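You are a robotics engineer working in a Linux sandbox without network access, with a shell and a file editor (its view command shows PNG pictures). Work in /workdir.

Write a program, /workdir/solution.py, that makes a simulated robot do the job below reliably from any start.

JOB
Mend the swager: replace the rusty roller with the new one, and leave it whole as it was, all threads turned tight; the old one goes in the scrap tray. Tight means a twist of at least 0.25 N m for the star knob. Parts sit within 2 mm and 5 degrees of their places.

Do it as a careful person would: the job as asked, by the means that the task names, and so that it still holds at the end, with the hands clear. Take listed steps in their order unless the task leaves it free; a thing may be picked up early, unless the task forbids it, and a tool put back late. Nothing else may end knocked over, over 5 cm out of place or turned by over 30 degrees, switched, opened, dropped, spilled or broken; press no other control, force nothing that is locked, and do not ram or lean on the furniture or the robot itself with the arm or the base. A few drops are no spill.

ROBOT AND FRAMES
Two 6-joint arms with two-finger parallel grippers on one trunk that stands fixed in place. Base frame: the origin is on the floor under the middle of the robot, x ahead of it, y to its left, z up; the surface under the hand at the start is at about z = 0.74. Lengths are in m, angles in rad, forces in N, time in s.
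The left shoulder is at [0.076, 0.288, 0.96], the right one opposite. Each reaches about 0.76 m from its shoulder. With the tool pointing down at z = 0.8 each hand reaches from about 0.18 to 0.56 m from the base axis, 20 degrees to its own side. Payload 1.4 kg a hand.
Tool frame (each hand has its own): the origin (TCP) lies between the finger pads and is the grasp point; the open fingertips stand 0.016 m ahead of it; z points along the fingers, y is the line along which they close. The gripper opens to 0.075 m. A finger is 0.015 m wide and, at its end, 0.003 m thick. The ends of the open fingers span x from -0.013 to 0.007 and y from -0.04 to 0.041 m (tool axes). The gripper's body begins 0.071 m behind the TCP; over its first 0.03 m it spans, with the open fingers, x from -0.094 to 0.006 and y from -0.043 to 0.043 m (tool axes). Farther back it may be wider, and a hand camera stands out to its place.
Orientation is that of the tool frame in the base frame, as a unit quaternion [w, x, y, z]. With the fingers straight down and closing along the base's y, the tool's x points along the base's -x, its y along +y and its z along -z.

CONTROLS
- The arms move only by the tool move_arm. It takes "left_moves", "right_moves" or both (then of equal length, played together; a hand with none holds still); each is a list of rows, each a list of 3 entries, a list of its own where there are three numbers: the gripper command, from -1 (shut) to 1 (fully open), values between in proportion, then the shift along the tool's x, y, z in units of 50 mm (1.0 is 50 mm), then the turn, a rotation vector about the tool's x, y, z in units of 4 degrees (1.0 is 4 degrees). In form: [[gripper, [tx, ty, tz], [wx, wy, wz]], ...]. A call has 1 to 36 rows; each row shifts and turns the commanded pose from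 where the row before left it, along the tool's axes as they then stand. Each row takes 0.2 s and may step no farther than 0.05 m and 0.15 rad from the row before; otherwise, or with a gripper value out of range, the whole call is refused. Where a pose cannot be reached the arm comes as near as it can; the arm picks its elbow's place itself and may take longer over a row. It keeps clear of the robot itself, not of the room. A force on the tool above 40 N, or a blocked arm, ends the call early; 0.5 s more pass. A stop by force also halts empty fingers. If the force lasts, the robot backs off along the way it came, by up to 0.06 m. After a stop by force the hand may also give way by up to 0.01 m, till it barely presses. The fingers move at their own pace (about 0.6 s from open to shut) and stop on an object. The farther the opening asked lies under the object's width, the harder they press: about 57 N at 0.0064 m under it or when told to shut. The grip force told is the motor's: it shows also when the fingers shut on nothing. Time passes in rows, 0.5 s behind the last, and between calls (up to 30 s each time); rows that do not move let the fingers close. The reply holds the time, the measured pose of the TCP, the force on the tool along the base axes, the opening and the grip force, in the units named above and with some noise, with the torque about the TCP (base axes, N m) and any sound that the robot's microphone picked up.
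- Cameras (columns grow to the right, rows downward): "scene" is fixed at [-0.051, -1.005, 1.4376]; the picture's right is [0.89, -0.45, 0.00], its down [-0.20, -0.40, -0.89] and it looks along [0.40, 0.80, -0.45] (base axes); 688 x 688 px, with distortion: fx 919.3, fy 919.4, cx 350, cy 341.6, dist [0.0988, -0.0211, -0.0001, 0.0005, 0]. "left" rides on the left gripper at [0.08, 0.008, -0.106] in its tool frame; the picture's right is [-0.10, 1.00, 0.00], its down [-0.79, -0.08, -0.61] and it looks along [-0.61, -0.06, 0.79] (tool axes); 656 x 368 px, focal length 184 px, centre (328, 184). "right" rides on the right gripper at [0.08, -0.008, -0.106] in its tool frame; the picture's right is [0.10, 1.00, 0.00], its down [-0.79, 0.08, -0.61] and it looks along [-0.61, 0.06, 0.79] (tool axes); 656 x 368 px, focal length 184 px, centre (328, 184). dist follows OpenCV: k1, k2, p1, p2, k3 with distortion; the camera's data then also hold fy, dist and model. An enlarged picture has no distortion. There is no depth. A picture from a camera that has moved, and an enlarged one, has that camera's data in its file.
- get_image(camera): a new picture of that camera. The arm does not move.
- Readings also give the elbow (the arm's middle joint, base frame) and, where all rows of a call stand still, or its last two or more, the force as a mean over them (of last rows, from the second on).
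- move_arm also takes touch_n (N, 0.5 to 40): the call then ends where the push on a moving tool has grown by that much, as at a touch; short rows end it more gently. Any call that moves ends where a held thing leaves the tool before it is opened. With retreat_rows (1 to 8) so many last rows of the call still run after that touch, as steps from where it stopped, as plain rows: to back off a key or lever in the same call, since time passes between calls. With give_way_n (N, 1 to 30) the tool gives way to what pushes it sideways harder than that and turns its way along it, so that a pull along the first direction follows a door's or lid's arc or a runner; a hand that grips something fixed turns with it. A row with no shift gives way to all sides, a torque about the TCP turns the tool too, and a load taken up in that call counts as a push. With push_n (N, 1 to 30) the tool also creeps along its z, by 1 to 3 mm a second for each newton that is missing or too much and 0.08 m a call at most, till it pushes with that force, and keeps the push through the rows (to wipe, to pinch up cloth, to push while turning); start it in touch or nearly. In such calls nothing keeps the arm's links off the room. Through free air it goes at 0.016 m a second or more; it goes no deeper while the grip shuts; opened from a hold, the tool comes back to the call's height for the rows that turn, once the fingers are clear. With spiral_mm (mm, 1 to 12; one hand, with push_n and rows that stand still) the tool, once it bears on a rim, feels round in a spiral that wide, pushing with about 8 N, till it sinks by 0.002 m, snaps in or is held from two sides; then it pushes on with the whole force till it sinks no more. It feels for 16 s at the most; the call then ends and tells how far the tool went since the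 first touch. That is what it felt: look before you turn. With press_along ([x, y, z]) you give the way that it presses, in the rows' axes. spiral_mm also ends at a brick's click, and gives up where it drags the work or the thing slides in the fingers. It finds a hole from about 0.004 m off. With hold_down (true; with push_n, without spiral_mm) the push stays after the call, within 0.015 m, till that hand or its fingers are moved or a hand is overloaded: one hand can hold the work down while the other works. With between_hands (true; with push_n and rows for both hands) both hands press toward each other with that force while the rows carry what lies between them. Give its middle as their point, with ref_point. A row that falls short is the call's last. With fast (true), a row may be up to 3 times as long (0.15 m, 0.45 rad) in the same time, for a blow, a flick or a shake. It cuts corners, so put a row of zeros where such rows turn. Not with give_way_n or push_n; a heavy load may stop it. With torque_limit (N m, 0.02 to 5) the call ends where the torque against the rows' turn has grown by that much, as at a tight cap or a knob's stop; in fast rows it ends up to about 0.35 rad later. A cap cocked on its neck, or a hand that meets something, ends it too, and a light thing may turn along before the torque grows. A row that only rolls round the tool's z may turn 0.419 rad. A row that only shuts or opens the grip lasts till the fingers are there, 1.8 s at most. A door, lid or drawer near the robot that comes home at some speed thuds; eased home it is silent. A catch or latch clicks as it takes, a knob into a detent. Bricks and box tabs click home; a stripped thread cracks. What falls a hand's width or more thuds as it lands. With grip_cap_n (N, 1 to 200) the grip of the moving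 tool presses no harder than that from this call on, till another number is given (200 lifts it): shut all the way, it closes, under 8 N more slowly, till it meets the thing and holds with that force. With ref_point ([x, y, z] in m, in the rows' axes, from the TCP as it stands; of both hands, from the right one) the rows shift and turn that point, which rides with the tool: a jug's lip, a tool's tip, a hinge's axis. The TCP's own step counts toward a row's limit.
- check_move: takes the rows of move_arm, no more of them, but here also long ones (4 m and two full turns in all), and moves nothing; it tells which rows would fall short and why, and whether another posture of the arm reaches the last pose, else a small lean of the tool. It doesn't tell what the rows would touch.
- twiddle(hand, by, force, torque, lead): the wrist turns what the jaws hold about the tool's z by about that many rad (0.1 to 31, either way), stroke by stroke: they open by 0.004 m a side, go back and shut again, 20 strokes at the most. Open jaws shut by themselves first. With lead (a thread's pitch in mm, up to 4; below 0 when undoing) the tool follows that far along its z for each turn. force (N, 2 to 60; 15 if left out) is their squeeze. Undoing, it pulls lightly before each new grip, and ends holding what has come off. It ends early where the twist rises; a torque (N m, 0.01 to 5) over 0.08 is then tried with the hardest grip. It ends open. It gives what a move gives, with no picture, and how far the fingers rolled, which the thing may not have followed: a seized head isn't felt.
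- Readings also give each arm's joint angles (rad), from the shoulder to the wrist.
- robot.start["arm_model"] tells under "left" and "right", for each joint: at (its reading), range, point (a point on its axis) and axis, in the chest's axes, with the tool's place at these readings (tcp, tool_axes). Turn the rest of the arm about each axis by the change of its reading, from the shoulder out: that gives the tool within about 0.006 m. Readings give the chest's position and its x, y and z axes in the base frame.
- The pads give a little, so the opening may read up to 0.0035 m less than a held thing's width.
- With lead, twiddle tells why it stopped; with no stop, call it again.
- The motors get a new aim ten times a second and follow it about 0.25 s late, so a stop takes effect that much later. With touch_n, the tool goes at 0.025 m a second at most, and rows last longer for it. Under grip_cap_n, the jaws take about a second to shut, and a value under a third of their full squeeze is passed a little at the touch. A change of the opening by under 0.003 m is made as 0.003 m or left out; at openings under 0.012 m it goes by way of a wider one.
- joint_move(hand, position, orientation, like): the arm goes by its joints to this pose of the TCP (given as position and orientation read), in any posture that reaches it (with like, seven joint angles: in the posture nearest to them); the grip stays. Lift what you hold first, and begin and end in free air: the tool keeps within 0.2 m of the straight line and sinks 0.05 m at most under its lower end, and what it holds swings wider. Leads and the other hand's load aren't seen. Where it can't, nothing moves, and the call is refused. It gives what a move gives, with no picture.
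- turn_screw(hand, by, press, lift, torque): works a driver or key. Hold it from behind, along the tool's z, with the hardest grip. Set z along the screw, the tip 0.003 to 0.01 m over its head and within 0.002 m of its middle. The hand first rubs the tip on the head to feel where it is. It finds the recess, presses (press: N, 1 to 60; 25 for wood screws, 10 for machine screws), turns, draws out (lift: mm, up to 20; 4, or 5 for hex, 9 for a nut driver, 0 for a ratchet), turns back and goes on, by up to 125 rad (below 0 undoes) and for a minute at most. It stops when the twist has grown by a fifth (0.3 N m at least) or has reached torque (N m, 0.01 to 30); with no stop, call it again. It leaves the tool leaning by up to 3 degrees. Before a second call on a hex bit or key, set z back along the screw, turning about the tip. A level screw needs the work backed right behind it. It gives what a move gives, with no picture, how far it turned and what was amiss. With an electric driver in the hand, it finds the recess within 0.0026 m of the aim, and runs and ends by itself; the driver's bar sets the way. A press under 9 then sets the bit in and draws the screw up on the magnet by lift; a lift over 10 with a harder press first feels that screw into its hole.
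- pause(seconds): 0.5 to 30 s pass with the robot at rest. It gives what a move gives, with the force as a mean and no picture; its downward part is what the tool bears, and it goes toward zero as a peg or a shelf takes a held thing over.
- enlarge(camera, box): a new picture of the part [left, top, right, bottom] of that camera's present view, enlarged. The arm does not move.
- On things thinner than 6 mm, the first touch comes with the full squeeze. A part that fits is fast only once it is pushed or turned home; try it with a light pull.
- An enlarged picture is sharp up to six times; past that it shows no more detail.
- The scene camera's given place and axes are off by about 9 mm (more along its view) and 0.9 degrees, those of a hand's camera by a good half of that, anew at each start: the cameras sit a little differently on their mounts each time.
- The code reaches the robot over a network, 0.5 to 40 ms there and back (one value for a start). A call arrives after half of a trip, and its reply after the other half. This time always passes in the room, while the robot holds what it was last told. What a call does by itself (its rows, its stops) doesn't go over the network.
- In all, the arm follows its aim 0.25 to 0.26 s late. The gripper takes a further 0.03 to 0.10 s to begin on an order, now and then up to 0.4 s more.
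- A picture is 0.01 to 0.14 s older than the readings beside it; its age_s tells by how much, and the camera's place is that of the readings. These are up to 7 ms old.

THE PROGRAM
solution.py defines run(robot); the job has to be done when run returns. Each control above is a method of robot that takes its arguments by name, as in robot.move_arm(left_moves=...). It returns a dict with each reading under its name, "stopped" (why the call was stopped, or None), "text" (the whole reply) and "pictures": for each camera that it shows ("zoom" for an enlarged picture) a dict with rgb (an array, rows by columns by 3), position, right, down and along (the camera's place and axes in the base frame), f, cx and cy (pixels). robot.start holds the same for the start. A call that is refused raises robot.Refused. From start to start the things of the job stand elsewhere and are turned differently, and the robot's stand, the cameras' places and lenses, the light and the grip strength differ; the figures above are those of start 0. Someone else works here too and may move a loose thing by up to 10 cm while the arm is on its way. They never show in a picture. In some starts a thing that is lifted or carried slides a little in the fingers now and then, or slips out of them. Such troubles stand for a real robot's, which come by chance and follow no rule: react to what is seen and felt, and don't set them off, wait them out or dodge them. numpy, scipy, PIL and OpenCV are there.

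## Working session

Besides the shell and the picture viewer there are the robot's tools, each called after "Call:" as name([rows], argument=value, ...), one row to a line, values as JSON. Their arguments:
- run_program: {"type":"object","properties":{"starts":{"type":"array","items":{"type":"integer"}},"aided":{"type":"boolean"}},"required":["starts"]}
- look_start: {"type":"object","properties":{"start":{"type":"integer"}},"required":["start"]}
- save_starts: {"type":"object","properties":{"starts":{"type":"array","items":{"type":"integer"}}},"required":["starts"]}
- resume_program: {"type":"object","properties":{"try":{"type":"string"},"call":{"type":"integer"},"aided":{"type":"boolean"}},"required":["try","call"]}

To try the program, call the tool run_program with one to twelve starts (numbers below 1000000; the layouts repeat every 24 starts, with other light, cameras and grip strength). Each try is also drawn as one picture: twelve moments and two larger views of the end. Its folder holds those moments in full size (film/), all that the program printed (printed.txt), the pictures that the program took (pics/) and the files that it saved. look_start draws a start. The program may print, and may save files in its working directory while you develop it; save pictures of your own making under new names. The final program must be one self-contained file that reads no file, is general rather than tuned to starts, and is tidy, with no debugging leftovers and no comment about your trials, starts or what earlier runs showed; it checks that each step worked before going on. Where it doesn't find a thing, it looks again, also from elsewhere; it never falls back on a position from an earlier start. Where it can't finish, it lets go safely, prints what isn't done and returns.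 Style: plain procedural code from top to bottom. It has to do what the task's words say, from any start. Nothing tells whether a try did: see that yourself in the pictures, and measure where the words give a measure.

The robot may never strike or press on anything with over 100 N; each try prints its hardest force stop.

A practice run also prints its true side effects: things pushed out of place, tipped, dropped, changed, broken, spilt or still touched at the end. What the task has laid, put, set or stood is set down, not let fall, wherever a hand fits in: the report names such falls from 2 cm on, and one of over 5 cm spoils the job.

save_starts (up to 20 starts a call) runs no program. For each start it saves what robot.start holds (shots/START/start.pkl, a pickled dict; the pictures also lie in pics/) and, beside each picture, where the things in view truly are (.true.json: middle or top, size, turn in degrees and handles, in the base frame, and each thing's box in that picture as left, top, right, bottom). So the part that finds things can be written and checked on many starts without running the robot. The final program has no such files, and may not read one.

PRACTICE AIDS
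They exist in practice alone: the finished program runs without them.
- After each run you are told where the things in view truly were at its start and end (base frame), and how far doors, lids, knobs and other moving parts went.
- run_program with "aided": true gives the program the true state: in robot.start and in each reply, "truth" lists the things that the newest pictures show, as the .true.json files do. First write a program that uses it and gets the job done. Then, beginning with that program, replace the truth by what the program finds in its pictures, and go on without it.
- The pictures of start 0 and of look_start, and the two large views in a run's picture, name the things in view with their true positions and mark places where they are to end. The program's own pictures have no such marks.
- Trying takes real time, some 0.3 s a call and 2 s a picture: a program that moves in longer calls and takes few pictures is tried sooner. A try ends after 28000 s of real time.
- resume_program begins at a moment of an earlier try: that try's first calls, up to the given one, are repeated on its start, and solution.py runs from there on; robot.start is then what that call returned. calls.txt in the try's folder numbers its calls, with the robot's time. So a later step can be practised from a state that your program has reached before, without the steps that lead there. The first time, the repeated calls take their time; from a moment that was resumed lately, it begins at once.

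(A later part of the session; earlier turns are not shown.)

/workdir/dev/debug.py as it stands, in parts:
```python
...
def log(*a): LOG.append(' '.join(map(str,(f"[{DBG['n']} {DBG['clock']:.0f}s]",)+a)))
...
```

```bash
cd /workdir; awk '/deliver new roller/{f=1} f' runs/017_start1/log.txt | grep -v 'let go\|hold tip\|approached\|lifted' | sed 's/ left \[.*//; s/tilt \[0. 0.\]//' | cut -c1-175 | head -120
```

```text
[222 357s] == deliver new roller
[225 362s] look_at False disc:0.37/199 disc est [-138.1  198.7   22.2]  yaw -73 true [-137.0, 199.0, 21.0, -133.0, 0] err [-1.1 -0.3  1.2]
[226 362s] look_at True new r:0.96/160 new roller est [-18.  218.1  11.3]  yaw 154 true [-17.0, 214.0, 12.0, -156.0, 0] err [-1.   4.1 -0.7]
[232 368s] held True new r:0.97/186 new roller est [-18.7 217.4  32. ] tilt [0.1 0.1] yaw -11 true [-19.0, 214.0, 32.0, -156.0, 1] err [0.3 3.4 0. ]
[233 371s]    carried, sag [ 0.96 -0.53  3.66 -0.37 -0.62  0.12]
[233 371s] == line up new roller
[234 371s] held True new r:0.88/183 new roller est [  1.1  77.4 141.7] tilt [ 0.3 -0.1] yaw -30 true [1.0, 77.0, 142.0, -175.0, 0] err [ 0.1  0.4 -0.3]
[235 371s]    sight left innov [-1.17  0.05 -0.1   0.08  0.01  0.07]
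[240 376s] lined new roller est [  0.6  77.6 129.7] tilt [-0. -0.] yaw -30 true [1.0, 77.0, 130.0, -175.0, 0] err [-0.4  0.6 -0.3]
[241 376s] held True new r:0.79/29 new roller est [  0.6  77.6 129.7] tilt [-0.   0.1] yaw -30 true [1.0, 77.0, 130.0, -175.0, 0] err [-0.4  0.6 -0.3]
[242 376s]    sight left innov [ 0.03 -0.43  0.05 -0.12 -0.23  0.01]
[247 381s] lined new roller est [ -0.2  78.1 129.6] tilt [0.1 0.1] yaw -30 true [0.0, 78.0, 129.0, -175.0, 0] err [-0.2  0.1  0.6]
[253 390s] slid True lag 6.8 new roller est [ 0.4 78.8 52.5] tilt [0.4 0.2] yaw -30 true [0.0, 78.0, 53.0, -175.0, 0] err [ 0.4  0.8 -0.5]
[257 394s]    sight left innov [ 0.06 -1.    0.67 -0.06 -0.08 -0.05]
[258 394s] look_at True new r:0.81/174 new roller est [-0.2 78.5 52.1]  yaw -30 true [0.0, 78.0, 52.0, -175.0, 0] err [-0.2  0.5  0.1]
[258 394s] == deliver disc
[261 397s] look_at True disc:0.85/200 disc est [-137.   200.    21.7]  yaw -73 true [-137.0, 199.0, 21.0, -133.0, 0] err [0.  1.  0.7]
[268 404s] held True disc:0.92/239 disc est [-136.7  200.    45. ] tilt [0.4 0.3] yaw -13 true [-136.0, 200.0, 45.0, -132.0, 0] err [-0.7  0.  -0. ]
[269 407s]    carried, sag [ 1.57 -0.66  5.53 -0.42 -0.97  0.44]
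[269 407s] == line up disc
[270 407s] held True disc:0.76/240 disc est [  2.   -0.9 163.2] tilt [1.2 0.4] yaw -30 true [2.0, 0.0, 163.0, -149.0, 1] err [-0.  -0.9  0.2]
[271 407s]    sight left innov [-0.84  0.48 -0.04  0.6  -0.47  0.22]
[275 410s] held True disc:0.76/17 disc est [  0.2   0.1 124.4] tilt [-0.1 -0.1] yaw -30 true [-1.0, -1.0, 124.0, -150.0, 0] err [1.2 1.1 0.4]
[276 410s]    sight left innov [-0.77 -1.22 -0.27  0.28 -0.15 -0.1 ]
[276 410s] lined disc est [ -0.2  -0.4 124.3] tilt [-0.1 -0.1] yaw -30 true [-1.0, -1.0, 124.0, -150.0, 0] err [0.8 0.6 0.3]
[277 410s] held False  disc est [ -0.2  -0.4 124.3] tilt [-0.1 -0.1] yaw -30 true [-1.0, -1.0, 124.0, -150.0, 0] err [0.8 0.6 0.3]
[278 410s]    sight left innov [-0.56 -0.86 -0.17  0.34 -0.21 -0.03]
[281 413s] lined disc est [  0.1  -0.4 124.3] tilt [-0.1  0. ] yaw -30 true [0.0, -1.0, 124.0, -150.0, 0] err [0.1 0.6 0.3]
[286 421s] slid True lag 6.4 disc est [ 0.5  0.2 60.8] tilt [-0.   0.2] yaw -30 true [0.0, 0.0, 62.0, -150.0, 0] err [ 0.5  0.2 -1.2]
[290 424s]    sight left innov [-0.53 -0.41 -0.64  0.14 -0.22 -0.1 ]
[291 424s] look_at True disc:0.99/214 disc est [ 0.2  0.1 61.6]  yaw -30 true [0.0, 0.0, 61.0, -150.0, 0] err [0.2 0.1 0.6]
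[291 424s] == deliver spacer
[294 429s] look_at True space:0.99/126 spacer est [-16.  320.4   7.2]  yaw 12 true [-15.0, 314.0, 7.0, -49.0, 0] err [-1.   6.4  0.2]
[300 435s] held True space:0.99/115 spacer est [-17.9 319.1  27.4] tilt [-0.7  0.6] yaw 12 true [-17.0, 313.0, 26.0, -49.0, 0] err [-0.9  6.1  1.4]
[301 439s]    carried, sag [ 2.13 -0.73  2.99 -0.17 -0.73  0.72]
[301 439s] == line up spacer
[302 439s] held True space:0.98/128 spacer est [  2.5  -0.8 145.9] tilt [0.6 0.3] yaw -29 true [3.0, -1.0, 146.0, -90.0, 1] err [-0.5  0.2 -0.1]
[303 439s]    sight left innov [-0.05 -0.26  0.16 -0.02 -0.27 -0.03]
[308 443s] held True space:0.96/23 spacer est [ -0.1   0.1 109. ] tilt [0.4 0.1] yaw -30 true [-1.0, 0.0, 109.0, -91.0, 1] err [0.9 0.1 0. ]
[309 443s]    sight left innov [-0.55 -0.21 -0.17  0.06 -0.2  -0.18]
[314 448s] lined spacer est [ -0.5   0.2 109.6] tilt [-0.   0.1] yaw -30 true [-1.0, 0.0, 110.0, -91.0, 0] err [ 0.5  0.2 -0.4]
[315 448s] held False  spacer est [ -0.5   0.2 109.6] tilt [-0.   0.1] yaw -30 true [-1.0, 0.0, 110.0, -91.0, 0] err [ 0.5  0.2 -0.4]
[316 448s]    sight left innov [-0.39 -0.23  0.26  0.05 -0.19 -0.13]
[318 450s] lined spacer est [  0.3  -0.2 109.4] tilt [0.1 0.1] yaw -30 true [0.0, -1.0, 110.0, -91.0, 0] err [ 0.3  0.8 -0.6]
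[320 453s] slid True lag 7.0 spacer est [ 0.2 -0.6 89. ]  yaw -30 true [0.0, 0.0, 90.0, -90.0, 0] err [ 0.2 -0.6 -1. ]
[324 456s]    sight left innov [-0.36  0.18 -0.41  0.11 -0.14 -0.01]
[325 456s] look_at True space:0.95/133 spacer est [ 0.1 -0.3 89.6]  yaw -30 true [0.0, 0.0, 90.0, -90.0, 0] err [ 0.1 -0.3 -0.4]
[325 456s] == deliver collar
[328 461s] look_at True colla:0.98/117 collar est [ 23.1 361.   15.4]  yaw 16 true [24.0, 353.0, 16.0, -44.0, 0] err [-0.9  8.  -0.6]
[337 469s] held True colla:0.90/102 collar est [ 20.5 360.   36.3] tilt [-1.   0.1] yaw 16 true [21.0, 353.0, 36.0, -44.0, 1] err [-0.5  7.   0.3]
[338 473s]    carried, sag [ 0.76 -1.22  2.87 -0.36 -0.19  0.58]
[338 473s] == line up collar
[339 473s] held True colla:0.85/102 collar est [  0.9  76.7 145.4] tilt [ 0.1 -0.3] yaw -29 true [0.0, 77.0, 147.0, -89.0, 1] err [ 0.9 -0.3 -1.6]
[340 473s]    sight left innov [ 0.04 -0.46  0.42 -0.29  0.08  0.06]
[345 478s] lined collar est [  0.3  78.3 133.5] tilt [-0.  0.] yaw -30 true [-1.0, 79.0, 134.0, -90.0, 1] err [ 1.3 -0.7 -0.5]
[346 478s] held True colla:0.98/47 collar est [  0.3  78.3 133.4] tilt [0.8 0.1] yaw -30 true [-1.0, 79.0, 134.0, -90.0, 1] err [ 1.3 -0.7 -0.6]
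[347 478s]    sight left innov [-0.05  0.02 -0.61 -0.22  0.07 -0.01]
[352 482s] lined collar est [ -0.3  77.8 134.6] tilt [-0.1  0.1] yaw -30 true [-1.0, 79.0, 137.0, -90.0, 0] err [ 0.7 -1.2 -2.4]
[356 489s] slid True lag 1.5 collar est [ 1.1 77.  80.2] tilt [0.4 0.1] yaw -30 true [0.0, 78.0, 82.0, -90.0, 1] err [ 1.1 -1.  -1.8]
[360 492s]    sight left innov [ 0.13  0.09  0.05 -0.08 -0.03 -0.02]
[361 492s] look_at True colla:0.72/131 collar est [-0.8 78.6 80.6]  yaw -30 true [0.0, 78.0, 80.0, -90.0, 0] err [-0.8  0.6  0.6]
[361 492s] == deliver bar
[364 496s] look_at True bar:1.00/164 bar est [ -9.  331.5   4.8]  yaw 51 true [-8.0, 322.0, 5.0, 52.0, 0] err [-1.   9.5 -0.2]
[364 496s] REVIEW changed
[367 498s] look_at True bar:1.00/182 bar est [ -9.8 327.7   6. ]  yaw 52 true [-8.0, 322.0, 5.0, 52.0, 0] err [-1.8  5.7  1. ]
[373 504s] held True bar:0.99/178 bar est [-10.6 327.5  27.6] tilt [0.1 0.4] yaw 52 true [-9.0, 322.0, 26.0, 52.0, 1] err [-1.6  5.5  1.6]
[374 510s]    carried, sag [ 2.71 -0.15  2.42 -0.14 -0.54  0.54]
[374 510s] == line up bar
[375 510s] held True bar:0.98/167 bar est [  3.   -0.1 143.5] tilt [0.2 0.6] yaw -90 true [5.0, 3.0, 143.0, -89.0, 0] err [-2.  -3.1  0.5]
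[376 510s]    sight left innov [ 1.39  2.87 -0.38  0.18  0.19 -0.07]
[378 511s] held True bar:1.00/86 bar est [ -0.    0.5 132.8] tilt [ 0.1 -0.1] yaw -90 true [1.0, 1.0, 133.0, -90.0, 1] err [-1.  -0.5 -0.2]
[379 511s]    sight left innov [0.63 0.24 0.03 0.04 0.12 0.04]
[380 512s] lined bar est [  0.1   0.1 132.9] tilt [ 0.2 -0. ] yaw -90 true [1.0, 0.0, 133.0, -90.0, 1] err [-0.9  0.1 -0.1]
[381 512s] held False  bar est [  0.1   0.1 132.9] tilt [ 0.2 -0. ] yaw -90 true [1.0, 0.0, 133.0, -90.0, 1] err [-0.9  0.1 -0.1]
[382 512s]    sight left innov [ 0.38  0.12 -0.13  0.11  0.15 -0.1 ]
[382 512s] lined bar est [  0.2   0.2 132.8] tilt [ 0.2 -0. ] yaw -90 true [1.0, 0.0, 133.0, -90.0, 1] err [-0.8  0.2 -0.2]
[385 517s] slid True lag 6.9 bar est [ -0.3   0.3 101.7] tilt [0.2 0.2] yaw -90 true [0.0, 0.0, 103.0, -90.0, 0] err [-0.3  0.3 -1.3]
[389 520s]    sight left innov [ 0.7  -0.06 -0.14  0.11  0.15  0.07]
[390 520s] look_at True bar:0.99/154 bar est [ -0.2  -0.1 102.5]  yaw -90 true [0.0, 0.0, 103.0, -90.0, 0] err [-0.2 -0.1 -0.5]
[390 520s] == deliver knob
[393 524s] look_at True tray:0.65/173 tray est [-110.8 -184.9   11.7]  yaw 117 true [-103.0, -284.0, 12.0, -62.0, 0] err [-7.8 99.1 -0.3]
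[394 524s] look_at False rusty:0.20/71 rusty roller est [ -91.3 -298.9   20.2]  yaw -61 true [-90.0, -296.0, 16.0, -121.0, 0] err [-1.3 -2.9  4.2]
[394 524s] REVIEW changed
[397 526s] look_at True knob:0.93/148 knob est [-148.7  397.8   16.4]  yaw 96 true [-148.0, 390.0, 14.0, 66.0, 0] err [-0.7  7.8  2.4]
[403 533s] held True knob:0.82/171 knob est [-150.   395.    38.2] tilt [-1.2  0.7] yaw -24 true [-150.0, 388.0, 35.0, 66.0, 1] err [0.  7.  3.2]
[404 537s]    carried, sag [ 1.56  0.05  6.04 -0.77 -0.73  0.4 ]
[404 537s] == line up knob
[405 537s] held True knob:0.74/171 knob est [  1.8  -0.1 156.3] tilt [1.  0.6] yaw -60 true [1.0, -2.0, 156.0, 31.0, 2] err [0.8 1.9 0.3]
[406 537s]    sight left innov [-1.32 -1.2   0.72  0.08 -0.09 -0.25]
[407 538s] lined knob est [ -0.2   0.3 143. ] tilt [-0.   0.1] yaw -60 true [0.0, -1.0, 142.0, 30.0, 0] err [-0.2  1.3  1. ]
[408 538s] held True knob:0.90/39 knob est [ -0.2   0.4 143. ] tilt [ 0.2 -0. ] yaw -60 true [0.0, -1.0, 142.0, 30.0, 0] err [-0.2  1.4  1. ]
[409 538s]    sight left innov [-0.67 -0.76  0.11  0.11 -0.12 -0.16]
[414 543s] lined knob est [  0.1  -0.6 141.9] tilt [0.1 0.1] yaw -60 true [1.0, -1.0, 141.0, 30.0, 0] err [-0.9  0.4  0.9]
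[415 544s] slid False lag 9.6 knob est [  0.6  -1.  137.5] tilt [0.2 0.1] yaw -60 true [1.0, -1.0, 137.0, 30.0, 0] err [-0.4  0.   0.5]
[416 561s]   ! move_arm {'push_n': 8, 'spiral_mm': 5, 'press_along': [0.3192649039319673, 0.02786279660975938, 0.9472558185001531]} None ['the left tool went since the first t
[416 561s] felt tip [  2.7   0.3 134.9] yaw -60.7 tilt 21.8 w 40.9 F [-3.   0.5  9.3] T [0.04 0.1  0.03]
[417 563s] slid False lag 12.3 knob est [  2.8   1.1 135.4] tilt [ 3.7 -0.3] yaw -60 true [2.0, -2.0, 137.0, 30.0, 4] err [ 0.8  3.1 -1.6]
[418 564s] == line up knob
[419 564s] held False  knob est [  2.3   4.9 136.9] tilt [ 2.9 -0.6] yaw -60 true [2.0, 3.0, 137.0, 30.0, 3] err [ 0.3  1.9 -0.1]
[420 564s]    sight left innov [-0.56 -1.56  0.68 -0.2  -0.08 -0.19]
[426 569s] held False  knob est [  0.5   0.8 138.6] tilt [-0.3  0.1] yaw -60 true [2.0, 2.0, 137.0, 31.0, 0] err [-1.5 -1.2  1.6]
[427 569s]    sight left innov [ 0.93  1.96 -1.02  0.13 -0.11  0.08]
[432 574s] lined knob est [ -0.1   0.5 141.7] tilt [0.1 0.1] yaw -60 true [0.0, -1.0, 141.0, 30.0, 0] err [-0.1  1.5  0.7]
[433 574s] held False  knob est [ -0.1   0.5 141.7] tilt [0.1 0.1] yaw -60 true [0.0, -1.0, 141.0, 30.0, 0] err [-0.1  1.5  0.7]
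[434 574s]    sight left innov [-0.67 -0.86  0.    0.04 -0.   -0.18]
[437 577s] lined knob est [  0.5  -0.1 142.5] tilt [0.2 0.1] yaw -60 true [1.0, -1.0, 141.0, 30.0, 0] err [-0.5  0.9  1.5]
[438 579s] slid False lag 8.8 knob est [  1.6  -1.2 137.4] tilt [0.7 0.3] yaw -60 true [2.0, -2.0, 137.0, 30.0, 1] err [-0.4  0.8  0.4]
[439 596s]   ! move_arm {'push_n': 8, 'spiral_mm': 5, 'press_along': [0.3262229855780687, 0.024259216869597238, 0.9449815099129745]} None ['the left tool went since the first 
[439 596s] felt tip [  3.9  -0.7 134.9] yaw -60.4 tilt 21.5 w 40.9 F [-3.8  0.3  8.2] T [0.06 0.07 0.02]
[440 597s] slid False lag 12.5 knob est [  3.8   0.3 135.6] tilt [ 3.3 -0.5] yaw -60 true [3.0, -2.0, 137.0, 30.0, 4] err [ 0.8  2.3 -1.4]
[441 599s] == line up knob
[442 599s] held False  knob est [  3.6   2.3 136.9] tilt [ 2.5 -0.8] yaw -60 true [3.0, 0.0, 137.0, 30.0, 3] err [ 0.6  2.3 -0.1]
[443 599s]    sight left innov [-1.04 -2.24  0.92 -0.25  0.   -0.25]
[448 604s] lined knob est [ -1.    2.3 138.8] tilt [-0.7  0. ] yaw -60 true [0.0, 3.0, 137.0, 30.0, 1] err [-1.  -0.7  1.8]
[449 604s] held False  knob est [ -1.    2.3 138.8] tilt [-0.7  0. ] yaw -60 true [0.0, 3.0, 137.0, 30.0, 1] err [-1.  -0.7  1.8]
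[450 604s]    sight left innov [ 0.4   0.96 -1.14  0.11  0.03 -0.12]
[456 609s] held False  knob est [  0.2   0.4 144. ] tilt [0.1 0. ] yaw -60 true [1.0, 1.0, 143.0, 30.0, 0] err [-0.8 -0.6  1. ]
[457 609s]    sight left innov [ 0.42  0.91 -0.38  0.18 -0.09  0.16]
[459 611s] lined knob est [  0.1   0.2 141.9] tilt [0.2 0.2] yaw -60 true [1.0, 1.0, 141.0, 30.0, 0] err [-0.9 -0.8  0.9]
[460 612s] slid False lag 9.5 knob est [  1.3  -1.4 137.4] tilt [0.7 0.4] yaw -60 true [2.0, -1.0, 137.0, 30.0, 1] err [-0.7 -0.4  0.4]
```

```bash
cd /workdir && cat > lg.sh <<'E'
#!/bin/bash
# lg.sh run from to : compact log between two call numbers
awk -v a=$2 -v b=$3 '{n=substr($1,2)+0} /^\[/{k=(n>=a&&n<=b)} k' runs/$1/log.txt | grep -v "${4:-xxxx}" | sed 's/ left \[[^]]*\]$//; s/tilt \[0. 0.\]//; s/  */ /g; s/\[ /[/g; s/ \]/]/g' | cut -c1-${5:-170}
E
chmod +x lg.sh; ./lg.sh 017_start5 430 460 'lifted\|sight'; grep '!' runs/017_start1/log.txt | cut -c130-500 | head -2; echo; ./lg.sh 017_start8 470 570 'lifted\|sight\|held\|!\|=='
```

```text
[432 572s] lined knob est [-0.3 -0.3 143.3] tilt [0.2 0.1] yaw -60 true [1.0, -2.0, 142.0, -90.0, 2] err [-1.3 1.7 1.3]
[433 572s] held False knob:0.40/154 knob est [-0.3 -0.3 143.3] tilt [0.2 0.1] yaw -60 true [1.0, -2.0, 142.0, -90.0, 2] err [-1.3 1.7 1.3]
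[436 574s] lined knob est [0. 0.3 142.9] tilt [0. 0.1] yaw -60 true [0.0, -2.0, 142.0, -90.0, 2] err [0. 2.3 0.9]
[438 576s] slid False lag 13.5 knob est [5. -3.7 136.9] tilt [1.4 0.7] yaw -60 true [6.0, -5.0, 137.0, -90.0, 1] err [-1. 1.3 -0.1]
[439 588s] ! move_arm {'push_n': 8, 'spiral_mm': 5, 'press_along': [0.6390499301567735, -0.012475775312985833, 0.7690640687205214]} stopped in row 3 (left hand): it sank 
[439 588s] felt tip [17.2 -4.8 127.9] yaw -60.0 tilt 45.6 w 40.8 F [0.5 -0.8 -0.6] T [-0.04 -0.04 0.]
[440 590s] slid True lag 3.4 knob est [16.5 -2.7 126.4] tilt [7.1 3.5] yaw -60 true [17.0, -5.0, 126.0, -90.0, 6] err [-0.5 2.3 0.4]
[440 590s] == thread
[441 593s] back tip [5.4 17.4 126.3] yaw 24.6 tilt 45.7 w 40.8 F [0. 1.4 0.2] T [-0.02 0.05 0.]
[442 597s] stroke 0 [9.0, -16.0, 126.0, -125.0, 6] tip [8.9 -14.5 126.3] yaw -95.1 tilt 45.6 w 40.8 F [0.3 -0.1 1.8] T [0.07 0.05 0.]
[448 606s] ASTRAY The knob is not between the fingers.
[448 606s] == astray
[450 606s] look_at False knob:0.34/53 knob est [257.3 28.1 14.2] yaw 6 true [40.0, -14.0, 90.0, -93.0, 90] err [217.3 42.1 -75.8]
[452 606s] look_at True knob:0.67/27 knob est [138.8 81.7 3.8] yaw 53 true [40.0, -14.0, 90.0, -93.0, 90] err [98.8 95.7 -86.2]
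[452 606s] == deliver knob
[455 611s] look_at False knob:0.02/146 knob est [138.8 81.7 3.8] yaw 53 true [45.0, -13.0, 90.0, -103.0, 90] err [93.8 94.7 -86.2]
[455 611s] ASTRAY The knob is not where it was.
[455 611s] == astray
[458 611s] look_at False knob:0.45/31 knob est [152.7 88.5 14.2] yaw 59 true [45.0, -13.0, 90.0, -103.0, 90] err [107.7 101.5 -75.8]
]} None ['the left tool went since the first touch: [0.0008, 0.0005, 0.0001]']
5]} None ['the left tool went since the first touch: [0.0009, 0.0003, 0.0002]']

[470 640s] hold tip [-120.9 -360.8 11.4] yaw -31.1 tilt 17.1 w 40.9 F [0.3 0.5 1.7] T [-0.04 0.01 0.]
[473 645s] carried, sag [-2.18 -0.63 5.88 0.58 -0.31 0.1]
[483 651s] lined knob est [-0.4 -0.2 142.4] tilt [-0.5 0.1] yaw -0 true [1.0, -0.0, 141.0, -90.0, 0] err [-1.4 -0.2 1.4]
[485 651s] lined knob est [-0.5 0.1 142.4] tilt [-0.4 0.1] yaw 0 true [1.0, -0.0, 141.0, -90.0, 0] err [-1.5 0.1 1.4]
[486 653s] slid False lag 9.3 knob est [1. 0.8 137.7] tilt [0.2 0.4] yaw 0 true [2.0, -0.0, 137.0, -90.0, 1] err [-1. 0.8 0.7]
[487 670s] felt tip [2.6 -0. 138.6] yaw 0.8 tilt 20.9 w 40.9 F [-1. 1.3 7.8] T [-0.05 0.07 0.]
[488 672s] slid False lag 13.3 knob est [2.9 -0.1 137.] tilt [3. 3.3] yaw 1 true [4.0, 1.0, 137.0, -89.0, 5] err [-1.1 -1.1 -0.]
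[503 683s] lined knob est [0.2 0.7 144.9] tilt [-0. 0.4] yaw 0 true [2.0, -0.0, 144.0, -90.0, 1] err [-1.8 0.7 0.9]
[507 685s] lined knob est [-0.3 0. 143.1] tilt [-0.1 0.4] yaw 0 true [1.0, -0.0, 142.0, -90.0, 1] err [-1.3 0. 1.1]
[508 686s] slid False lag 8.8 knob est [0.6 1.1 137.9] tilt [0.1 0.5] yaw 0 true [2.0, -0.0, 137.0, -90.0, 1] err [-1.4 1.1 0.9]
[509 703s] felt tip [3. -1.4 138.7] yaw 0.8 tilt 19.8 w 40.9 F [-0.5 2.3 8.8] T [-0.01 0.08 0.]
[510 705s] slid False lag 13.4 knob est [3.7 -1.4 137.1] tilt [1.2 2.8] yaw 1 true [4.0, 1.0, 137.0, -89.0, 3] err [-0.3 -2.4 0.1]
[525 716s] lined knob est [0.3 0.7 144.7] tilt [-0.1 0.5] yaw 0 true [2.0, -0.0, 144.0, -90.0, 1] err [-1.7 0.7 0.7]
[529 718s] lined knob est [-0.4 0.3 141.9] tilt [-0.3 0.2] yaw -0 true [1.0, -1.0, 140.0, -90.0, 0] err [-1.4 1.3 1.9]
[530 720s] slid False lag 9.9 knob est [1.2 0.1 137.8] tilt [-0.1 0.4] yaw 0 true [2.0, -0.0, 137.0, -90.0, 0] err [-0.8 0.1 0.8]
[531 736s] felt tip [3.3 -1.2 138.8] yaw 0.7 tilt 21.1 w 40.9 F [-0.5 1.8 8.7] T [-0.06 0.08 -0.06]
[532 738s] slid False lag 13.4 knob est [3.7 -1.4 137.3] tilt [2.5 3.3] yaw 0 true [4.0, 1.0, 137.0, -89.0, 5] err [-0.3 -2.4 0.3]
[554 754s] lined knob est [-0.6 -0. 140.4] tilt [-0.4 0.1] yaw 0 true [0.0, -0.0, 139.0, -89.0, 0] err [-0.6 -0. 1.4]
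[561 759s] lined knob est [-0. 0.3 143.9] tilt [-0.1 0.4] yaw 0 true [1.0, 1.0, 142.0, -90.0, 1] err [-1. -0.7 1.9]
[563 761s] slid False lag 14.5 knob est [0.6 -0.3 137.8] tilt [0.5 0.6] yaw -0 true [1.0, 1.0, 137.0, -90.0, 1] err [-0.4 -1.3 0.8]
[564 778s] felt tip [2.5 -0.8 138.4] yaw 0.9 tilt 20.2 w 40.9 F [-1.7 0.9 8.7] T [-0.04 0.07 -0.04]
[565 780s] slid False lag 13.7 knob est [2.7 -0.7 137.1] tilt [1.8 2.8] yaw 1 true [3.0, 1.0, 137.0, -89.0, 4] err [-0.3 -1.7 0.1]
[566 781s] Traceback (most recent call last):
 File "solution.py", line 1449, in run
 try: _run(Spy(robot))
 ~~~~^^^^^^^^^^^^
 File "solution.py", line 1378, in run
 step(name)
 ~~~~^^^^^^
 File "solution.py", line 1345, in deliver
 mount(arm, goal_of(name))
 ~~~~~^^^^^^^^^^^^^^^^^^^^
 File "solution.py", line 1282, in mount
 raise Trouble("the %s does not go onto its post" % name)
<run_path>.Trouble: the knob does not go onto its post

[566 781s] real time 757
```

```bash
cd /workdir && ./lg.sh 017_start5 228 240; echo; ./lg.sh 017_start5 368 384 ''"xxx" 260; echo; ./lg.sh 017_start8 240 256 xxx 260;  ./lg.sh 017_start8 298 312;  ./lg.sh 017_start8 420 432 xxx 260
```

```text
[228 366s] carried, sag [-1.2 -1.72 2.64 -0.16 -0.04 0.16]
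[229 366s] look_at True tray:0.71/265 tray est [-106.4 -276.6 15.7] yaw 78 true [-112.0, -271.0, 12.0, -102.0, 0] err [5.6 -5.6 3.7]
[230 366s] held True rusty:0.62/235 rusty roller est [-106.2 -285. 70.5] tilt [0. -0.1] yaw -57 true [-105.0, -283.0, 65.0, -116.0, 1] err [-1.2 -2. 5.5]
[235 373s] let go, lag [-2.68 3.49 -13.94 0.55 0.17 -0.03]
[236 373s] look_at False rusty:0.77/211 rusty roller est [-104.7 -285.5 19.7] yaw -57 true [-104.0, -284.0, 16.0, -115.0, 0] err [-0.7 -1.5 3.7]
[236 373s] ASTRAY The rusty roller does not stand where it was put.
[236 373s] == astray
[238 373s] look_at True rusty:0.63/35 rusty roller est [-94.2 -295.7 3.7] yaw 45 true [-104.0, -284.0, 16.0, -115.0, 0] err [9.8 -11.7 -12.3]
[238 373s] == deliver new roller

[370 510s] look_at True bar:1.00/180 bar est [-45.7 405.5 5.5] yaw 174 true [-45.0, 402.0, 5.0, -6.0, 0] err [-0.7 3.5 0.5]
[373 513s] approached left tip [-60.2 406.8 5.1] yaw -5.8 tilt 34.4 w 48.2 F [-0.2 -1.1 1.] T [-0.02 0.05 -0.04]
[374 514s] hold tip [-60.2 406.9 5.2] yaw -5.8 tilt 34.4 w 31.2 F [0.4 -0.4 0.2] T [0.02 0.02 0.]
[375 516s] ! move_arm {} stopped in row 4 (left hand): the held thing left the tool; the commanded pose is now the measured one ['stopped in row 4 (left hand): the held thing left the tool; the commanded pose is now the measured one']
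[375 516s] ASTRAY The bar slipped out of the fingers.
[375 516s] == astray
[377 516s] look_at True bar:0.97/170 bar est [-47.6 404.1 4.2] yaw 176 true [-47.0, 400.0, 5.0, -4.0, 0] err [-0.6 4.1 -0.8]
[377 516s] == deliver bar
[380 517s] look_at True bar:1.00/177 bar est [-47.2 403.3 5.4] yaw 176 true [-47.0, 400.0, 5.0, -4.0, 0] err [-0.2 3.3 0.4]
[382 519s] approached left tip [-61.6 403.8 6.8] yaw -3.9 tilt 34.3 w 47.2 F [-0.5 0.5 -0.4] T [-0.02 -0.02 -0.02]
[383 520s] hold tip [-61.7 403.9 6.7] yaw -3.8 tilt 34.2 w 31.2 F [0. -0.1 -0.4] T [-0.01 -0.08 0.03]

[241 393s] look_at False new r:0.17/109 new roller est [109.7 39.1 9.7] yaw 128 true [111.0, 38.0, 12.0, 46.0, 0] err [-1.3 1.1 -2.3]
[242 393s] look_at True new r:0.94/164 new roller est [110. 39.8 11.8] yaw 128 true [111.0, 38.0, 12.0, 46.0, 0] err [-1. 1.8 -0.2]
[245 397s] approached right tip [110.8 39.6 7.8] yaw 68.6 tilt 23.0 w 68.2 F [0.1 -0.7 0.1] T [-0.05 0. -0.03]
[246 398s] hold tip [110.9 40.3 7.7] yaw 68.6 tilt 23.0 w 51.7 F [-0.2 -0.6 0.7] T [0.03 -0.05 -0.01]
[247 400s] ! move_arm {} stopped in row 5 (right hand): the held thing left the tool; the commanded pose is now the measured one ['stopped in row 5 (right hand): the held thing left the tool; the commanded pose is now the measured one']
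[247 400s] ASTRAY The new roller slipped out of the fingers.
[247 400s] == astray
[249 400s] look_at True new r:0.90/59 new roller est [98.8 44.7 9.1] yaw 132 true [108.0, 35.0, 12.0, 43.0, 0] err [-9.2 9.7 -2.9]
[249 400s] == deliver new roller
[252 405s] look_at True new r:0.95/122 new roller est [107.9 34.2 12.5] yaw 132 true [108.0, 35.0, 12.0, 43.0, 0] err [-0.1 -0.8 0.5]
[256 415s] look_at False tray:0.23/80 tray est [-14.3 -270.2 4.9] yaw 147 true [-11.0, -274.0, 12.0, -124.0, 0] err [-3.3 3.8 -7.1]
[298 452s] look_at True new r:0.81/186 new roller est [-0.3 78.6 52.5] yaw -45 true [0.0, 78.0, 52.0, 47.0, 0] err [-0.3 0.6 0.5]
[298 452s] == deliver disc
[301 456s] look_at False tray:0.22/142 tray est [-14.3 -270.2 4.9] yaw 147 true [-11.0, -274.0, 12.0, -124.0, 0] err [-3.3 3.8 -7.1]
[302 456s] look_at True tray:0.56/171 tray est [-7.6 -259.2 19.9] yaw 146 true [-11.0, -274.0, 12.0, -124.0, 0] err [3.4 14.8 7.9]
[303 456s] look_at False knob:0.32/31 knob est [-117.7 -360.8 13.8] yaw -31 true [-118.0, -354.0, 14.0, -121.0, 0] err [0.3 -6.8 -0.2]
[304 456s] look_at False disc:0.33/202 disc est [-160.5 -162.4 25.3] yaw -69 true [-159.0, -79.0, 21.0, -113.0, 0] err [-1.5 -83.4 4.3]
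[305 456s] look_at False disc:0.13/228 disc est [-160.5 -162.4 25.3] yaw -69 true [-159.0, -79.0, 21.0, -113.0, 0] err [-1.5 -83.4 4.3]
[305 456s] ASTRAY The disc is not where it was.
[305 456s] == astray
[307 456s] look_at False disc:0.28/135 disc est [-184.1 -58.5 21.5] yaw 96 true [-159.0, -79.0, 21.0, -113.0, 0] err [-25.1 20.5 0.5]
[309 456s] look_at False disc:0.29/198 disc est [-139.4 -111.7 21.5] yaw 16 true [-159.0, -79.0, 21.0, -113.0, 0] err [19.6 -32.7 0.5]
[422 595s] approached left tip [-49.7 459.4 4.3] yaw 10.1 tilt 34.5 w 47.7 F [-0.8 1. 1.8] T [0.01 0.02 0.01]
[423 596s] hold tip [-49.4 459.2 4.2] yaw 10.1 tilt 34.6 w 31.2 F [-0.6 0.9 3.3] T [0.03 0.07 0.]
[425 598s] held True bar:1.00/197 bar est [-36.7 462. 26.1] tilt [-0.1 0.8] yaw 10 true [-36.0, 458.0, 26.0, 10.0, 0] err [-0.7 4. 0.1]
[425 598s] lifted, sag [-1.61 0.1 -2.83 0.07 0.04 0.14] F [-0.6 0. -2.1]
[426 600s] ! move_arm {} stopped in row 9 (left hand): the held thing left the tool; the commanded pose is now the measured one ['stopped in row 9 (left hand): the held thing left the tool; the commanded pose is now the measured one']
[426 600s] ASTRAY The bar slipped out of the fingers.
[426 600s] == astray
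[428 600s] look_at True bar:1.00/134 bar est [-18.3 299.4 5.1] yaw 157 true [-18.0, 298.0, 5.0, -23.0, 0] err [-0.3 1.4 0.1]
[428 600s] == deliver bar
[431 602s] look_at True bar:1.00/181 bar est [-17.5 300.5 5.] yaw 157 true [-18.0, 298.0, 5.0, -23.0, 0] err [0.5 2.5 -0.]
```

```bash
cd /workdir; ls; wc -l src/*; cat mk.sh lg.sh; ls runs | tail -20
```

```text
dev
lg.sh
mk.sh
pics
runs
shots
solution.py
src
start0
   84 src/10_head.py
  130 src/20_shapes.py
  208 src/30_arm.py
  184 src/35_plan.py
  236 src/40_vision.py
  209 src/50_survey.py
  268 src/60_parts.py
   66 src/90_run.py
 1385 total
#!/bin/bash
# mk.sh [experiment.py|-] [run_dir call|end]: development build
cd /workdir; E=$1; [ "$E" = "-" ] && E=""
cat src/*.py $E dev/debug.py > solution.py
if [ -n "$2" ]; then python - $2 $3 <<'EOF2'
import sys,pickle,zlib,base64
d=pickle.load(open('runs/'+sys.argv[1]+'/dbg.pkl','rb'))
st=d['state'] if sys.argv[2]=='end' else d['marks'][int(sys.argv[2])][1]
open('solution.py','a').write('RESUME=%r\n'%base64.b64encode(zlib.compress(st)).decode())
EOF2
fi
python -c "import solution"
#!/bin/bash
# lg.sh run from to : compact log between two call numbers
awk -v a=$2 -v b=$3 '{n=substr($1,2)+0} /^\[/{k=(n>=a&&n<=b)} k' runs/$1/log.txt | grep -v "${4:-xxxx}" | sed 's/ left \[[^]]*\]$//; s/tilt \[0. 0.\]//; s/  */ /g; s/\[ /[/g; s/ \]/]/g' | cut -c1-${5:-170}
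011_start5
012_start5
013_start5
014_start1
014_start2
015_start1
015_start2
015_start5
016_start0
016_start1
016_start13
016_start2
016_start5
016_start8
017_start0
017_start1
017_start13
017_start2
017_start5
017_start8
```

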